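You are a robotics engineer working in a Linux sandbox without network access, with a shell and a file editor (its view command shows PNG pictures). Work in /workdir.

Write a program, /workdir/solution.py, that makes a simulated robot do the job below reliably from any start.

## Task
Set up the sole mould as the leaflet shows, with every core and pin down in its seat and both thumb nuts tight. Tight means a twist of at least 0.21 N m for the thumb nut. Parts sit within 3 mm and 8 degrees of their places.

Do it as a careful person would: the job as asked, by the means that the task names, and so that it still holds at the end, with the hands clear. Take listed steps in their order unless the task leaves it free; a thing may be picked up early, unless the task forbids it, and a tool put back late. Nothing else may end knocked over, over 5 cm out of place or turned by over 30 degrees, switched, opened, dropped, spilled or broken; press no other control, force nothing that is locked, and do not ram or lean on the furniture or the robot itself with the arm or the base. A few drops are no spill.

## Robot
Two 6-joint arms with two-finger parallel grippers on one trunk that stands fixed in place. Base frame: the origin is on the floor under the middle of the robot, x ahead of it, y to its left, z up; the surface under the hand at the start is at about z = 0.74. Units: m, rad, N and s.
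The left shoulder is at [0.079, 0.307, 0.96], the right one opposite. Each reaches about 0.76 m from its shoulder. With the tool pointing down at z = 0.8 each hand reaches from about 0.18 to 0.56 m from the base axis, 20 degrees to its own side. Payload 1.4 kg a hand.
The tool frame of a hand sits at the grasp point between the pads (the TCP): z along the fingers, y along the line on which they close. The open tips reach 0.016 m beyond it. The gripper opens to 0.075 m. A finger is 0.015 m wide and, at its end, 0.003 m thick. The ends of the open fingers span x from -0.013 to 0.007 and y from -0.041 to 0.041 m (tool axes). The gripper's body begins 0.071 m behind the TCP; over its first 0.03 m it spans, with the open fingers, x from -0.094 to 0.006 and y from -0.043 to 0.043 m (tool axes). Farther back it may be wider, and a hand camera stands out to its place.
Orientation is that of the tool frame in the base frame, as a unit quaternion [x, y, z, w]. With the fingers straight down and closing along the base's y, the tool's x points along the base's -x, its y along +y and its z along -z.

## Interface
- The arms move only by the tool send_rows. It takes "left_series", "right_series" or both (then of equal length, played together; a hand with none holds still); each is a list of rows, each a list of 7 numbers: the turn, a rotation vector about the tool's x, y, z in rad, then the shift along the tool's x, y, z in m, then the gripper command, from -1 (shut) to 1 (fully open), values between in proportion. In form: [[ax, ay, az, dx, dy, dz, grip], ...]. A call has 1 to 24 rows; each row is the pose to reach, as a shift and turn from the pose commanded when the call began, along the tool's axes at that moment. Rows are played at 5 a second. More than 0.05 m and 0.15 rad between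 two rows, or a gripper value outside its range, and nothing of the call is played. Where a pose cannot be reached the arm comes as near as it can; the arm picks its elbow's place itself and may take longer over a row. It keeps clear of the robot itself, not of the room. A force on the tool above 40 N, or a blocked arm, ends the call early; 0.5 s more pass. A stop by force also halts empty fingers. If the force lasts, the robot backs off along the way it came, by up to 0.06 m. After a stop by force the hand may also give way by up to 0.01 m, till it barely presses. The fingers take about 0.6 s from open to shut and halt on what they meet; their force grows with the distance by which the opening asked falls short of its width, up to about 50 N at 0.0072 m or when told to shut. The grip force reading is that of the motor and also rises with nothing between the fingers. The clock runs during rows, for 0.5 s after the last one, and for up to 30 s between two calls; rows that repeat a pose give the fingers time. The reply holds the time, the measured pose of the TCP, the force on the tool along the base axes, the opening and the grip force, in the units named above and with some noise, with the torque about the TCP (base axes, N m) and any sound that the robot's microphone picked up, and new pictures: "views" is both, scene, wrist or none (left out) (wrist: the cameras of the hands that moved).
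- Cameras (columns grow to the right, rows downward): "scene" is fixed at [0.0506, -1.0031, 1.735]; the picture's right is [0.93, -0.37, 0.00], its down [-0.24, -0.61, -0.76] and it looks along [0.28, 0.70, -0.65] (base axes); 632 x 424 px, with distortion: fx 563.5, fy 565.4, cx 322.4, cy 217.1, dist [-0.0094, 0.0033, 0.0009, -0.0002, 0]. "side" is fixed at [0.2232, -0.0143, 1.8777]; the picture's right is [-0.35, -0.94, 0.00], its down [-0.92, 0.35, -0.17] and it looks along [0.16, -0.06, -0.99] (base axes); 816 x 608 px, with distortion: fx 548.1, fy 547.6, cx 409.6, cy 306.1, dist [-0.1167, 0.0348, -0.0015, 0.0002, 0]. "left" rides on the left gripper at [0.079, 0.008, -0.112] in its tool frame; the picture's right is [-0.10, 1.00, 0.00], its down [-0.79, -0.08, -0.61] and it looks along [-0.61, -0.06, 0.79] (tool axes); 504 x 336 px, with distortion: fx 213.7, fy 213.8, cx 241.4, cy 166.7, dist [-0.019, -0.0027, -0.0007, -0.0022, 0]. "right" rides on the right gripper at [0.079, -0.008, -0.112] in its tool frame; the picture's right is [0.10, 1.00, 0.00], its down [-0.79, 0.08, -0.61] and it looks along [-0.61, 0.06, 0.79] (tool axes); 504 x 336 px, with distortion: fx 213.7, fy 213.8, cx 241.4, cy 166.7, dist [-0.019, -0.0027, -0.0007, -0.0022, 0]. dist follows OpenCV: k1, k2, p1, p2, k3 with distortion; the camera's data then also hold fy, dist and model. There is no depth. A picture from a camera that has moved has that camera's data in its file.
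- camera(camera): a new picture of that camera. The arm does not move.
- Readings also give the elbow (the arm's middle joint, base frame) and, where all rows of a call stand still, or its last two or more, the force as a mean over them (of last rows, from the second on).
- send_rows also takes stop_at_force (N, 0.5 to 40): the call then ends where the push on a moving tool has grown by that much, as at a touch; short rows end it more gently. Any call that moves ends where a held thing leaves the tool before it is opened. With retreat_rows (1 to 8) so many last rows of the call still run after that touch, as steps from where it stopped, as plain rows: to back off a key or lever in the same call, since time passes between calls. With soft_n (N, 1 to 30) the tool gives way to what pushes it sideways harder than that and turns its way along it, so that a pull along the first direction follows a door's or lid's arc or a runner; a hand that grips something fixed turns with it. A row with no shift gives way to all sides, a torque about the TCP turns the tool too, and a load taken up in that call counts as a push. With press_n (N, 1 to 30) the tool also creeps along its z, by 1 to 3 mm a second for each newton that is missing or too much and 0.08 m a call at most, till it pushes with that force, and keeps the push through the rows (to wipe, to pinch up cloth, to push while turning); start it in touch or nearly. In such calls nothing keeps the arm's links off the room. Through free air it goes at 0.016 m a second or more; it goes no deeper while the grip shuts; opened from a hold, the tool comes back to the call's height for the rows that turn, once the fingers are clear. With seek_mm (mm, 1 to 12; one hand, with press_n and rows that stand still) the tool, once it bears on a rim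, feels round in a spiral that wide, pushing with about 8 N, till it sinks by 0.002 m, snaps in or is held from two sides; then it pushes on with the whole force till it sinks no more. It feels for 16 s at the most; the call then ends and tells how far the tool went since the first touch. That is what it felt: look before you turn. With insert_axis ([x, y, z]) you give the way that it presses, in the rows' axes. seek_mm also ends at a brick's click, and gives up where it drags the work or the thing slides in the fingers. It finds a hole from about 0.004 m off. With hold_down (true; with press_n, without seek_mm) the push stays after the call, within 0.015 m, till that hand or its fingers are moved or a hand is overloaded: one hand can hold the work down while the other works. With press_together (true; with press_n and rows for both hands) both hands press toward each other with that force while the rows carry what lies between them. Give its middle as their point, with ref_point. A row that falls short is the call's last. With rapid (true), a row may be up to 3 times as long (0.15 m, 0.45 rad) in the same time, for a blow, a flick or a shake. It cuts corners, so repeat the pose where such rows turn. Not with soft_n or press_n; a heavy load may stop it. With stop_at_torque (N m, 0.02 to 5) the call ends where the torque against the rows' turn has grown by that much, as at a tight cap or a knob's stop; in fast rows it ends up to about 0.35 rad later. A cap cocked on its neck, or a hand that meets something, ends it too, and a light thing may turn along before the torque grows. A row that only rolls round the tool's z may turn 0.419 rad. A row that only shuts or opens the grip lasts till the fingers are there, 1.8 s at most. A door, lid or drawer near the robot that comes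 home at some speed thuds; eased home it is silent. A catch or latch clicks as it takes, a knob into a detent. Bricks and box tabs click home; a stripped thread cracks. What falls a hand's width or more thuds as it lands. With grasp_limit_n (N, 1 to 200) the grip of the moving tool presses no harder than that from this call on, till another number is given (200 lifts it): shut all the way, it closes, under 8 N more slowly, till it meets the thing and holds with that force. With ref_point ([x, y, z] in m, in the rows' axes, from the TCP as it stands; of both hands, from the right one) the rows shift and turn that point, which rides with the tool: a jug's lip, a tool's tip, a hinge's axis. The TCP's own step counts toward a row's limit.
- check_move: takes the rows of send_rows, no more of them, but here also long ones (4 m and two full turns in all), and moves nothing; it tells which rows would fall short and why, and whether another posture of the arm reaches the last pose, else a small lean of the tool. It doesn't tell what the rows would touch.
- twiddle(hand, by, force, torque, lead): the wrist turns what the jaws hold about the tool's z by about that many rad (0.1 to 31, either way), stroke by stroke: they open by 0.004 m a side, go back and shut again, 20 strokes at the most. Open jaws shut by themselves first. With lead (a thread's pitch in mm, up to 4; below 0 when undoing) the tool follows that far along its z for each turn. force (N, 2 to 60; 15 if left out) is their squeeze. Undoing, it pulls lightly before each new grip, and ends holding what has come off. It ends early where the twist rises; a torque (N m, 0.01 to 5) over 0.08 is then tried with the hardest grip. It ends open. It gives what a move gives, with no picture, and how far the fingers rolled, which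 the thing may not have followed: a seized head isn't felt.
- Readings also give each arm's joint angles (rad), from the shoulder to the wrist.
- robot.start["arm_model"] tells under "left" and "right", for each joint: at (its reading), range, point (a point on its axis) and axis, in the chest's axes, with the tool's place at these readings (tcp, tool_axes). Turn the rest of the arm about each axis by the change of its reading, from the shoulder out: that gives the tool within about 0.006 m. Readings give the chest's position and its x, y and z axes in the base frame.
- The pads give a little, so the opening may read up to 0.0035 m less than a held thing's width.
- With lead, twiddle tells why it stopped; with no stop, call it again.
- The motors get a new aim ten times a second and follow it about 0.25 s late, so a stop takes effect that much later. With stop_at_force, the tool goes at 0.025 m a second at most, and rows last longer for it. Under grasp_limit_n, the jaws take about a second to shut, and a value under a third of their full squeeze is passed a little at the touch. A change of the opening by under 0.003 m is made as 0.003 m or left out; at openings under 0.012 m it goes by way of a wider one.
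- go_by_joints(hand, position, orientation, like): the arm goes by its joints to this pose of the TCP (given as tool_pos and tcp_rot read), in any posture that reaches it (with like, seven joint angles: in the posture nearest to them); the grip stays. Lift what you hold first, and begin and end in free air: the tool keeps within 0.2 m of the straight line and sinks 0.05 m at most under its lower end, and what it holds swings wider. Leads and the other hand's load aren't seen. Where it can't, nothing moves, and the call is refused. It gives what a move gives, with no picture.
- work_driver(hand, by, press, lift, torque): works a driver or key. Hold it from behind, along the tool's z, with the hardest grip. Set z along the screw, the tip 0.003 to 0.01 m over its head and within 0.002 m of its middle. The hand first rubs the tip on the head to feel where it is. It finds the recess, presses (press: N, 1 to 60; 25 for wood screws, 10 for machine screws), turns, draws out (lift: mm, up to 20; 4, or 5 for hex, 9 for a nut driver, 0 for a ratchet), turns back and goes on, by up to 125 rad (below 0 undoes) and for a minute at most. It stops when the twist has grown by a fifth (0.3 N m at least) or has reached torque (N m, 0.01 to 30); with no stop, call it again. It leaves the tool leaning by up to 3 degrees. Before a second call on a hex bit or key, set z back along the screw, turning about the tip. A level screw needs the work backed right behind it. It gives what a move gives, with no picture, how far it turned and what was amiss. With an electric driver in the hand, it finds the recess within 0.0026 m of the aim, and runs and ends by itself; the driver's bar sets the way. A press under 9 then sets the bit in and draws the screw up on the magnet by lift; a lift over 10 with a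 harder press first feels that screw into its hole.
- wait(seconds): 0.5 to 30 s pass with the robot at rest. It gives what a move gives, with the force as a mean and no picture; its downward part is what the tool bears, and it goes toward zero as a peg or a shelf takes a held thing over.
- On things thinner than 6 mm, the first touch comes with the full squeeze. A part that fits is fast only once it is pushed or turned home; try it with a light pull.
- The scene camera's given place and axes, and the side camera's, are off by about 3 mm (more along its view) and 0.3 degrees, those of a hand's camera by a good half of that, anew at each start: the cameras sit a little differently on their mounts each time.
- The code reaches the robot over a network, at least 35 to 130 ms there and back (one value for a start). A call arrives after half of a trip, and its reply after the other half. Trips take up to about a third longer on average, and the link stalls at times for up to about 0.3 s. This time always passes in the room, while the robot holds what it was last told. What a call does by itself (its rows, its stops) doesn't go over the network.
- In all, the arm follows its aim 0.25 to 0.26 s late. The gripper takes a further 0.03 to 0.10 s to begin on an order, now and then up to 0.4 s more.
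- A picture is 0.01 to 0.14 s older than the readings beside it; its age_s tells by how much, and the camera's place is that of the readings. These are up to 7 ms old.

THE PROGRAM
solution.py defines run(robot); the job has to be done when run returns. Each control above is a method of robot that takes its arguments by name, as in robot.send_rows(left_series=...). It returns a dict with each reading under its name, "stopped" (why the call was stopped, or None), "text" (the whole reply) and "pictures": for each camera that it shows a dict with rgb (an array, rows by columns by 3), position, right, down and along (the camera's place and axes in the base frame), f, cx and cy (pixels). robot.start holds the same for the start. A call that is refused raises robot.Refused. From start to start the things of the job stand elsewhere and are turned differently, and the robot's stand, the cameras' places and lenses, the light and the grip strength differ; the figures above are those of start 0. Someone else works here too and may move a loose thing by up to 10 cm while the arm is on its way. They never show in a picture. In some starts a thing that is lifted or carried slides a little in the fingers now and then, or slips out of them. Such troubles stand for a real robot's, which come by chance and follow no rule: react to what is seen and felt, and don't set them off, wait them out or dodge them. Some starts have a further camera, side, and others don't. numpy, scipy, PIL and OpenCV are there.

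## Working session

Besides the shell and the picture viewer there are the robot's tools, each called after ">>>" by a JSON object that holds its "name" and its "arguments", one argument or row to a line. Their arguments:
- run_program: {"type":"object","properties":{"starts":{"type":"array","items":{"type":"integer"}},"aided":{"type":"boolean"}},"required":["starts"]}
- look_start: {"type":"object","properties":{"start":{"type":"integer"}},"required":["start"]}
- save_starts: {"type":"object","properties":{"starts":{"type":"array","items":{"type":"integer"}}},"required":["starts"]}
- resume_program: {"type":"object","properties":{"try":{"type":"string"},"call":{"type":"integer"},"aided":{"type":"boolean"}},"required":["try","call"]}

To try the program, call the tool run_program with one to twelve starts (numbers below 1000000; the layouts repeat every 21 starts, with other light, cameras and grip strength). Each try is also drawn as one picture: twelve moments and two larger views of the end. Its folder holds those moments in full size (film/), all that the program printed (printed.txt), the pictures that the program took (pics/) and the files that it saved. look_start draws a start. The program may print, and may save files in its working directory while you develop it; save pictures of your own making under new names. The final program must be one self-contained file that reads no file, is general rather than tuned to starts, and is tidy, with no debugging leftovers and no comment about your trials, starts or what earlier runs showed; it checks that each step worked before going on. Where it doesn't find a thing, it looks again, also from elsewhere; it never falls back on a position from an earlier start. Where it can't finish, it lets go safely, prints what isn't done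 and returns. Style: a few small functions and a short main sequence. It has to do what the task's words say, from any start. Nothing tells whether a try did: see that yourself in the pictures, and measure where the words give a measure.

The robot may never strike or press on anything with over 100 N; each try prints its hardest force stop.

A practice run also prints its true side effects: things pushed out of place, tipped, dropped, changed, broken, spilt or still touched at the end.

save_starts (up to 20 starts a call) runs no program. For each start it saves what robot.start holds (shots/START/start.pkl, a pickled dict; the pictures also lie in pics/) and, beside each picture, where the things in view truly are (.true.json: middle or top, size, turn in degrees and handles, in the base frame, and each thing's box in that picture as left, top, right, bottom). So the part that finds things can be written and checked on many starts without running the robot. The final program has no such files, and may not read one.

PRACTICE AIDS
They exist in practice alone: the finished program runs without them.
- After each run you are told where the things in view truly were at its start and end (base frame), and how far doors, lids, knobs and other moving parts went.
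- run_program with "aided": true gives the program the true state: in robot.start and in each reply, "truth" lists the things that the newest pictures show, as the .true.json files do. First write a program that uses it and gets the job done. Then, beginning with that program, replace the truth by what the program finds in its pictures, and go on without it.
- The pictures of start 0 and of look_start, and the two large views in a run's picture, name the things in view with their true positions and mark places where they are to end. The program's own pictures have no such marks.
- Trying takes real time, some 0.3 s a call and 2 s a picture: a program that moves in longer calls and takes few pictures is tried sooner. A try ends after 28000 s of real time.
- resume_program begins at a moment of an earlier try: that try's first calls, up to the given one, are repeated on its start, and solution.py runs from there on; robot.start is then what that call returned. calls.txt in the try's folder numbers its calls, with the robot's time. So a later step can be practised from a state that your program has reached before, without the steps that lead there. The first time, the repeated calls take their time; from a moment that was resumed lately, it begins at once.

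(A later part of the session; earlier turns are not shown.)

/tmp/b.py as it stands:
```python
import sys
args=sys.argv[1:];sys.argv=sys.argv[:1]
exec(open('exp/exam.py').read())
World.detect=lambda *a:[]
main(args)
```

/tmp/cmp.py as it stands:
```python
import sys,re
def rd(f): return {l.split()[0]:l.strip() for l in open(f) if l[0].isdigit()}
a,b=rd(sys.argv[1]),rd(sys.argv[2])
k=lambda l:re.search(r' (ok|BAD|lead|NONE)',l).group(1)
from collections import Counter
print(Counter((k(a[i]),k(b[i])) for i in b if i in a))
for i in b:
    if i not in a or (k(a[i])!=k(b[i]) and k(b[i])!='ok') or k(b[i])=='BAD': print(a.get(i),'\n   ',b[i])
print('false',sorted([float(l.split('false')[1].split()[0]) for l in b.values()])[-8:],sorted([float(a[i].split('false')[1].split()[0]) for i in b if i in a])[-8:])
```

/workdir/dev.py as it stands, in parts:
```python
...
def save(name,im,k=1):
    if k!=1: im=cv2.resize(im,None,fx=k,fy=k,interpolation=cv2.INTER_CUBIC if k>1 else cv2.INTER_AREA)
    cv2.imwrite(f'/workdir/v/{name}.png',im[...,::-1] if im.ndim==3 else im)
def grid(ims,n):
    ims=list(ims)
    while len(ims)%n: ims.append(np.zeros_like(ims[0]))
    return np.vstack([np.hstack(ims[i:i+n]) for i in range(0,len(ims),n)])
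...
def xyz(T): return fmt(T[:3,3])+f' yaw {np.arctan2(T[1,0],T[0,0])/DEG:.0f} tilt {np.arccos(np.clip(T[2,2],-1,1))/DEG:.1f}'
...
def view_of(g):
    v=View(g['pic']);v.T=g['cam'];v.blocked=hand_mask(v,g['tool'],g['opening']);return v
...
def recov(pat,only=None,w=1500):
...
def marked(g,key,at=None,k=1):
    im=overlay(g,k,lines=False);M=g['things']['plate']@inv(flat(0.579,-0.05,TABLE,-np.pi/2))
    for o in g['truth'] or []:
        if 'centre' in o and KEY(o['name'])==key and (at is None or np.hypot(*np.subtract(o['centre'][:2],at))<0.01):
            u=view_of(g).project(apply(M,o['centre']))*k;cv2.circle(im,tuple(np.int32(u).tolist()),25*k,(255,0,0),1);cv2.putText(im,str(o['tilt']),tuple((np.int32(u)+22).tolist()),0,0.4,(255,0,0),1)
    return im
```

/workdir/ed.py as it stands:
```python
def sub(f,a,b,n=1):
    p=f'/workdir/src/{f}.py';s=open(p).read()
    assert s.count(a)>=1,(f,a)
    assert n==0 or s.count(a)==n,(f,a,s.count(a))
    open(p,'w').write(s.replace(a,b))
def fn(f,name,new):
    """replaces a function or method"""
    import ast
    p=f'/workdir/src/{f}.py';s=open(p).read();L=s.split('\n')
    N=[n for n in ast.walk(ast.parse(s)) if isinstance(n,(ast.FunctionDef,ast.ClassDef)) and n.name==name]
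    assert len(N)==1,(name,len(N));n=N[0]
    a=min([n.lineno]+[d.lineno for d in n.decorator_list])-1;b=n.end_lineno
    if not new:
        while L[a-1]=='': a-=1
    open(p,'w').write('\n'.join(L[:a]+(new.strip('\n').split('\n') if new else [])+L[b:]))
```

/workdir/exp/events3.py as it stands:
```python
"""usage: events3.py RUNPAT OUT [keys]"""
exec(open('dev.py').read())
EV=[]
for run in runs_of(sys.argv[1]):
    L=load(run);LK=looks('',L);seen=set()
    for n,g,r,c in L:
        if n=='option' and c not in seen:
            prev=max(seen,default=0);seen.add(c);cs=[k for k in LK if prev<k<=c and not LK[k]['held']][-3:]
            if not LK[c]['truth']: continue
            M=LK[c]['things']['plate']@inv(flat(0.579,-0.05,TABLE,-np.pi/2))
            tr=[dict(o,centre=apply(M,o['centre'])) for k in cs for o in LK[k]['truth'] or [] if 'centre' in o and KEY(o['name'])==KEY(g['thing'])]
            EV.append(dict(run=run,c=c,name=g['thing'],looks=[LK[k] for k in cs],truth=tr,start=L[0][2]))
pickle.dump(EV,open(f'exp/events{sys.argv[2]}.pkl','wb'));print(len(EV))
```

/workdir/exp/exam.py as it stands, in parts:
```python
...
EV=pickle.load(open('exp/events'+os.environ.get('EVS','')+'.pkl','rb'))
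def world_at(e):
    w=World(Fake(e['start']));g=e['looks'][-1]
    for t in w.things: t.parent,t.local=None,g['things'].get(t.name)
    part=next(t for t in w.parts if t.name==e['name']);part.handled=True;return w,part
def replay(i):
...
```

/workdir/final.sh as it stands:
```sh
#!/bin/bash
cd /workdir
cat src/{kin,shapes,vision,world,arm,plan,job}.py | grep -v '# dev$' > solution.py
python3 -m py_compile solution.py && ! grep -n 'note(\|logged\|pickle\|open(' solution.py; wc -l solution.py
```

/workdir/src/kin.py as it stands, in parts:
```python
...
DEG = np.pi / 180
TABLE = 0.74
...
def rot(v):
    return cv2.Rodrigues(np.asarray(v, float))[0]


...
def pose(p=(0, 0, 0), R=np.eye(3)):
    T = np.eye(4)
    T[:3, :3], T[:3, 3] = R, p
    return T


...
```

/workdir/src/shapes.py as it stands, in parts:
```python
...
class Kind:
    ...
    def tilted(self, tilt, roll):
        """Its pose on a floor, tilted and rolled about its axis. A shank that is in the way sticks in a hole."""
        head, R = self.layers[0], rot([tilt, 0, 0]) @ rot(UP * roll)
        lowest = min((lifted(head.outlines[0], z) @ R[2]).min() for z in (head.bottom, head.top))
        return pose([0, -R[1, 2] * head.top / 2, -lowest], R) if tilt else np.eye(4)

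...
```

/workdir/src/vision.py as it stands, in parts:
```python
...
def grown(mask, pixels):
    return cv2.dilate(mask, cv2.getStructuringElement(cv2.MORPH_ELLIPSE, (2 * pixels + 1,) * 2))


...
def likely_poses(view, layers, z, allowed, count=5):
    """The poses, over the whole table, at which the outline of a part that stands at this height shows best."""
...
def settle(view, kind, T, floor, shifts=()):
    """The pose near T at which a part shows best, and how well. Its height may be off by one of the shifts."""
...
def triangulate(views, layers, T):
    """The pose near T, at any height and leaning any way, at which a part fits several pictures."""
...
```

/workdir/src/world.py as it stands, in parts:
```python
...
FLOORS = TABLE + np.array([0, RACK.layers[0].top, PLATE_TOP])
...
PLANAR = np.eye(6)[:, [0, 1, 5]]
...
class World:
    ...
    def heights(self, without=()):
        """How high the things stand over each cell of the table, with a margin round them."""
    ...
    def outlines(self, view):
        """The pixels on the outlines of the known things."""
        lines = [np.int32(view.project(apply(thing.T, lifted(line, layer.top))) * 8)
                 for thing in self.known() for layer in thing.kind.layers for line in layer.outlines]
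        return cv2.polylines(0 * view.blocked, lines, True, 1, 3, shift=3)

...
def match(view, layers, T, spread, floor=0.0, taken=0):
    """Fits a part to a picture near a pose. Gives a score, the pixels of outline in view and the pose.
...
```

```bash
cd /workdir && ./final.sh; python exp/events3.py 032 5; cat > /tmp/a.py <<'E'
import sys,os
os.environ['EVS']='5';sys.argv=sys.argv[:1]
exec(open('exp/exam.py').read())
recov('032',only='ring',w=130)
ims=[]
for run,name in (('032_start180','right ring'),('032_start181','left ring')):
    i=next(i for i,e in enumerate(EV) if e['run']==run and e['name']==name)
    e=EV[i];w,part=world_at(e);V=[view_of(g) for g in e['looks']];H=w.heights();kind=part.kind;layers=kind.layers
    print(i,e['truth'][0]);ims+=[marked(g,name) for g in e['looks']]
    sc=lambda T:np.round([match(v,layers,T,PLANAR*[0.003,0.003,0.05],0,w.outlines(v))[0] for v in V],2)
    for k,v in enumerate(V):
        for z in (0.79,):
            for T in likely_poses(v,layers,z,(H<z)&(grown(H,25)>z-0.008)):
                if np.linalg.norm(T[:2,3]-e['truth'][0]['centre'][:2])>0.04: continue
                U=triangulate(V,layers,triangulate(V,layers,T))
                W=[triangulate(V,layers,triangulate(V,layers,T@pose(R=rot([0,a*DEG,0])))) for a in (-15,15)]
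                print(i,k,xyz(T)[:-9],'->',xyz(U),sc(U),'|',*[sc(x) for x in W])
save('a',grid(ims,3))
E
python /tmp/a.py
```

```text
1858 solution.py
75
tart178   left ring dropped|62 FOUND  t7/7 [0 1 0]|62 plan l32F|72 too|78 
tart178   left ring dropped|84 FOUND  t8/8 [0 0 0]|84 plan l33F|94 too|101 
tart178   left ring dropped|107 FOUND  t7/7 [0 -0 0]|107 plan l34F|115 too|121 
tart178   left ring dropped|127 FOUND  t0/0 [0 -0 0]|127 plan l25F|135 too|141 
tart178   left ring dropped|148 FOUND  t0/0 [0 -0 0]|148 plan l25F|156 too|170 low|175 plan r19F|184 too|190 
tart178   right ring dropped|196 FOUND  t0/0 [1 -0 0]|196 plan r19F|208 too|214 
tart178   right ring dropped|220 FOUND  t7/7 [0 -1 0]|220 plan r25F|228 too|234 
tart178   right ring dropped|240 FOUND  t0/0 [0 -0 0]|240 plan r19F|248 too|254 
tart178   right ring dropped|260 FOUND  t0/0 [0 -0 0]|260 plan r19F|268 too|274 
tart178   right ring dropped|280 FOUND  t0/0 [1 -1 0]|280 plan r19F|288 too|296 low
tart179   left ring dropped|56 FOUND  t0/0 [-0 0 0]|56 plan l31F|64 too|70 
tart179   left ring dropped|76 FOUND  t0/0 [1 0 0]|76 plan l31F|84 too|90 
tart179   left ring dropped|96 FOUND  t0/0 [0 -0 0]|96 plan l31F|104 too|110 
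tart179   left ring dropped|116 FOUND  t0/0 [0 0 0]|116 plan l31F|124 too|130 
tart179   left ring dropped|136 FOUND  t7/7 [-0 0 -0]|136 plan l37F|144 too|154 low|159 plan r22F|168 too|175 
tart179   right ring dropped|181 FOUND  t0/0 [0 -0 0]|181 plan r19F|189 too|195 
tart179   right ring dropped|201 FOUND  t9/9 [-0 -0 -0]|201 plan r20F|209 too|215 
tart179   right ring dropped|221 FOUND  t0/0 [0 0 0]|221 plan r19F|229 too|235 
tart179   right ring dropped|241 FOUND  t16/16 [-0 -0 1]|241 plan r25F|249 too|254 
tart179   right ring dropped|260 FOUND  t0/0 [0 -0 0]|260 plan r19F|274 too|282 low
tart180   left ring dropped|62 FOUND  t0/0 [1 -0 0]|62 plan l31F|70 too|73 it slipped out o|79 FOUND  t0/0 [-0 0 0]|79 plan l31F|89 too|95
tart180   left ring dropped|101 FOUND  t7/7 [-0 -0 0]|101 plan l37F|115 too|121 
tart180   left ring dropped|127 FOUND  t0/0 [0 0 0]|127 plan l31F|135 too|141 
tart180   left ring dropped|147 FOUND  t0/0 [1 0 0]|147 plan l31F|155 too|161 
tart180   left ring dropped|167 FOUND  t6/6 [-0 -0 -1]|167 plan l37F|189 too|192 it slipped out o|198 FOUND  t0/0 [0 0 0]|198 plan l31F|20
tart180   right ring dropped|306 nowhere to be se
tart181   left ring dropped|115 nowhere to be se|116 plan r16F|124 too|130 
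tart181   right ring dropped|136 FOUND  t0/0 [0 -1 0]|136 plan r16F|144 too|150 
tart181   right ring dropped|156 FOUND  t7/7 [-0 0 0]|156 plan r22F|164 too|171 
tart181   right ring dropped|177 FOUND  t0/0 [-0 -0 0]|177 plan r16F|185 too|191 
tart181   right ring dropped|197 FOUND  t0/0 [1 -0 0]|197 plan r16F|205 too|211 
tart181   right ring dropped|217 FOUND  t16/15 [0 -0 1]|217 plan r21F|225 too|229 it has shifted i|241 FOUND  t7/7 [1 -0 0]|241 plan r23F|
tart182   left ring dropped|67 FOUND  t0/0 [1 1 0]|67 plan l28F|75 too|81 
tart182   left ring dropped|87 FOUND  t7/7 [0 1 0]|87 plan l34F|95 too|101 
tart182   left ring dropped|107 FOUND  t8/8 [0 -0 0]|107 plan l29F|115 too|121 
tart182   left ring dropped|127 FOUND  t9/9 [-0 -0 -0]|127 plan l29F|135 too|141 
tart182   left ring dropped|147 FOUND  t0/0 [-0 0 0]|147 plan l28F|155 too|167 low|172 plan r16F|181 too|187 
tart182   right ring dropped|193 FOUND  t17/17 [0 0 -0]|193 plan r24F|201 too|206 
tart182   right ring dropped|212 FOUND  t0/0 [0 0 0]|212 plan r19F|220 too|226 
tart182   right ring dropped|232 FOUND  t0/0 [-1 -0 0]|232 plan r19F|240 too|246 
tart182   right ring dropped|252 FOUND  t7/7 [0 -0 0]|252 plan r22F|262 too|265 it slipped out o|283 FOUND  t9/9 [0 0 -0]|283 plan r24F|29
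tart182   right ring dropped|305 FOUND  t7/7 [1 0 0]|305 plan r22F|313 too|333 low
tart183   left ring dropped|53 FOUND  t8/8 [0 1 0]|53 plan l29F|67 too|74 
tart183   left ring dropped|80 FOUND  t0/0 [0 0 0]|80 plan l31F|92 too|98 
tart183   left ring dropped|104 FOUND  t8/8 [-0 0 0]|104 plan l29F|118 too|125 
tart183   left ring dropped|131 FOUND  t8/8 [-0 0 -0]|131 plan l39F|141 too|148 
tart183   left ring dropped|154 FOUND  t7/7 [0 -0 -0]|154 plan l37F|162 too|172 low|177 plan r16F|186 too|192 
tart183   right ring dropped|210 FOUND  t15/15 [0 0 -0]|210 plan r22F|218 too|224 
tart183   right ring dropped|230 FOUND  t0/0 [-1 -1 0]|230 plan r19F|238 too|244 
tart183   right ring dropped|250 FOUND plate t0/0 [-0 -0 0]
27 {'name': 'right mould ring', 'centre': array([ 0.577 , -0.1138,  0.799 ]), 'size': [0.103, 0.234, 0.018], 'yaw': -90.0, 'tilt': 17, 'foot_top_z': [0.769, 0.829]}
27 2 [592.5 -95.0 790.0] yaw -97 -> [588.7 -92.3 788.2] yaw -104 tilt 4.0 [0.21 0.15 0.14] | [0.18 0.13 0.2 ] [0.18 0.17 0.16]
37 {'name': 'left mould ring', 'centre': array([0.5715, 0.0195, 0.8   ]), 'size': [0.102, 0.234, 0.018], 'yaw': -89.0, 'tilt': 18, 'foot_top_z': [0.769, 0.83]}
37 1 [537.5 35.0 790.0] yaw -90 -> [546.5 33.6 788.7] yaw -91 tilt 2.8 [0.25 0.22 0.17] | [0.19 0.21 0.17] [0.42 0.19 0.19]
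```

View /workdir/v/a.png

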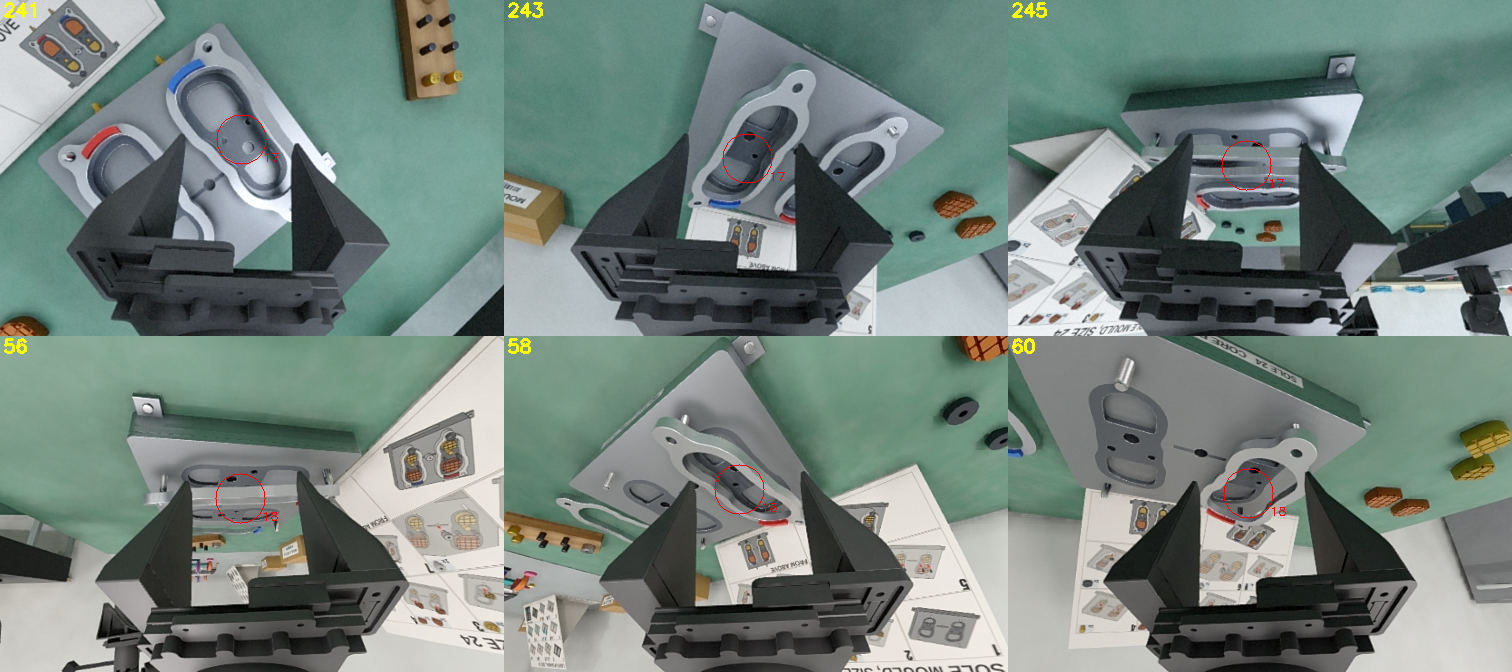

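```bash
cd /workdir && python - <<'E'
from ed import *
fn('world','raised_poses','''
def raised_poses(views, kind, heights):
    """The poses, either way up, at which a part shows a little above a floor, near things that may prop it up."""
    near, leans = grown(heights, 25) > TABLE + 0.01, [pose(R=rot([0, lean * DEG, 0])) for lean in (-15, 0, 15)]
    guesses = [T for view, z in product(views, FLOORS[::2] + 0.018)
               for T in likely_poses(view, kind.layers, z, near & (heights < z))]
    poses = [triangulate(views, kind.layers, T @ lean) for T, lean in product(guesses, leans)]
    poses = [T for T in poses if any(settle(view, kind, T, TABLE)[1] > 0.45 for view in views)]
    return poses + [T @ kind.tilted(np.pi, np.pi) for T in poses]
''')
E
export OMP_NUM_THREADS=1 OPENBLAS_NUM_THREADS=1; ./final.sh
EVS=5 timeout 700 python /tmp/b.py ring > exp/e5B.txt; EVS=4 timeout 700 python /tmp/b.py ring > exp/e4B.txt
EVS=3 timeout 1800 python exp/exam.py ring toe heel > exp/e3new.txt; EVS=2 timeout 1800 python exp/exam.py ring toe heel > exp/e2new.txt; EVS= timeout 1800 python exp/exam.py ring toe heel > exp/e1new.txt; echo done
```

```text
1858 solution.py
Still running in the background as job /tmp/bash_jobs.1000/5312d4cfe42e (pid 15482).
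```

```bash
cd /workdir; for f in exp/e5B.txt exp/e4B.txt; do grep -c ' ok ' $f; grep -v ' ok ' $f; done; grep -h '^27 \|^37 ' exp/e5B.txt; wc -l exp/e?new.txt
```

```text
64
28 032_start180 251 right ring NONE false -0.67 5s
30 032_start180 267 right ring NONE false -0.66 5s
32 032_start180 280 right ring NONE false -0.63 5s
33 032_start180 287 right ring lead d13 t18/17 -0.70 ev90 FREE false -0.70 5s
36 032_start180 306 right ring NONE false -0.70 5s
40 032_start181 82 left ring NONE false -9.00 5s
42 032_start181 95 left ring NONE false -0.50 8s
43 032_start181 102 left ring NONE false -9.00 5s
44 032_start181 108 left ring lead d0 t18/18 -0.29 ev98 FREE false -0.61 8s
45 032_start181 115 left ring NONE false -0.58 9s
71 032_start183 204 right ring lead d0 t15/15 -0.20 ev-50 FREE false -0.70 8s
88
53 031_start173 503 right ring NONE false -0.66 7s
54 031_start173 509 right ring NONE false -0.58 8s
55 031_start173 516 right ring NONE false -9.00 6s
56 031_start173 523 right ring NONE false -0.70 6s
27 032_start180 245 right ring ok  d1 t18/17 0.03 ev353 FREE false -0.56 8s
37 032_start181 60 left ring ok  d0 t18/18 0.17 ev347 FREE false -0.43 7s
   0 exp/e2new.txt
  32 exp/e3new.txt
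  32 total
```

```bash
sleep 570; wc -l /workdir/exp/e?new.txt
```

```text
   0 /workdir/exp/e2new.txt
  74 /workdir/exp/e3new.txt
  74 total
```

```bash
cd /workdir; python /tmp/cmp.py exp/e3base.txt exp/e3new.txt; sleep 560; wc -l /workdir/exp/e?new.txt
```

```text
Counter({('ok', 'ok'): 71, ('NONE', 'ok'): 14, ('NONE', 'NONE'): 5, ('lead', 'ok'): 4, ('NONE', 'lead'): 1})
16 030_start159 421 left ring NONE false -0.70 10s 
    16 030_start159 421 left ring lead d1 t17/17 -0.11 ev-17 FREE false -0.52 20s
false [-0.15, -0.14, -0.13, -0.12, -0.1, -0.07, -0.07, -0.05] [-0.15, -0.15, -0.14, -0.13, -0.12, -0.1, -0.07, -0.07]
   0 /workdir/exp/e2new.txt
  95 /workdir/exp/e3new.txt
  95 total
```

```bash
cd /workdir; kill 15839; sleep 570; wc -l exp/e1new.txt
```

```text
49 exp/e1new.txt
```

```bash
cd /workdir; python /tmp/cmp.py exp/new.txt exp/e1new.txt; ./final.sh; diff old/final_029.py solution.py; awk 'length>120' solution.py | wc -l
```

```text
Counter({('ok', 'ok'): 64, ('NONE', 'NONE'): 2, ('BAD', 'ok'): 2, ('lead', 'lead'): 2, ('ok', 'lead'): 1, ('lead', 'BAD'): 1, ('lead', 'NONE'): 1})
146 019_start41 186 right toe ok  d1 t23/25 -0.03 FREE false -0.58 19s 
    146 019_start41 186 right toe lead d1 t23/25 -0.11 ev33 FREE false -0.34 23s
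147 019_start41 193 right toe lead d746 t90/25 -0.05 false -0.05 23s 
    147 019_start41 193 right toe BAD d764 t90/25 0.16 ev55 false 0.16 20s
150 019_start41 213 right toe lead d646 t90/25 -0.38 false -0.22 22s 
    150 019_start41 213 right toe NONE false -0.22 18s
false [-0.26, -0.23, -0.22, -0.21, -0.21, -0.21, -0.15, 0.16] [-0.36, -0.35, -0.35, -0.31, -0.27, -0.27, -0.22, -0.05]
1858 solution.py
902a903,912
> def raised_poses(views, kind, heights):
>     """The poses, either way up, at which a part shows a little above a floor, near things that may prop it up."""
>     near, leans = grown(heights, 25) > TABLE + 0.01, [pose(R=rot([0, lean * DEG, 0])) for lean in (-15, 0, 15)]
>     guesses = [T for view, z in product(views, FLOORS[::2] + 0.018)
>                for T in likely_poses(view, kind.layers, z, near & (heights < z))]
>     poses = [triangulate(views, kind.layers, T @ lean) for T, lean in product(guesses, leans)]
>     poses = [T for T in poses if any(settle(view, kind, T, TABLE)[1] > 0.45 for view in views)]
>     return poses + [T @ kind.tilted(np.pi, np.pi) for T in poses]
> 
> 
1321,1323c1331,1334
<     options, found = [(replace(spot), kind.match) for spot in spots], [(0, 0, None)]
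<     for T in [T for view in views for T in world.detect(view, part, 0.003, 0.4)[:8]]:
<         options.append((replace(part, local=T), kind.match))
---
>     level = [T for view in views for T in world.detect(view, part, 0.003, 0.4)[:8]]
>     options = [(replace(spot), kind.match) for spot in spots] + [(replace(part, local=T), kind.match) for T in level]
>     found = [(0, 0, None)]
>     for T in level + ([] if kind.round else raised_poses(views, kind, heights)):
1464a1476,1482
> def set_level(arm, part):
>     """Raises the low end of a held part that leans a little: a ring that is cocked on a dowel binds if it is pulled."""
>     if 0.975 < part.T[2, 2] < 0.9995:
>         high_end = max(part.body, key=lambda point: point[2])
>         arm.glide(twist(np.r_[0, 0, 0, np.cross(part.T[:3, 2], UP)], high_end) @ arm.T, 0.003)
> 
> 
1496a1515
>     set_level(arm, part)
0
```

```bash
cd /workdir; cat > /tmp/c.py <<'E'
import sys,os
sys.argv=sys.argv[:1]
exec(open('exp/exam.py').read())
raised_poses=lambda *a:[]
for i in (146,147): print(replay(i),flush=True)
E
python /tmp/c.py; cp -r src old/src14; cp solution.py old/final_033.py
```

```text
146 019_start41 186 right toe lead d2 t124/25 -0.55 ev-43 FREE false -0.58 18s
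147 019_start41 193 right toe BAD d764 t90/25 0.16 ev55 false 0.16 19s
```

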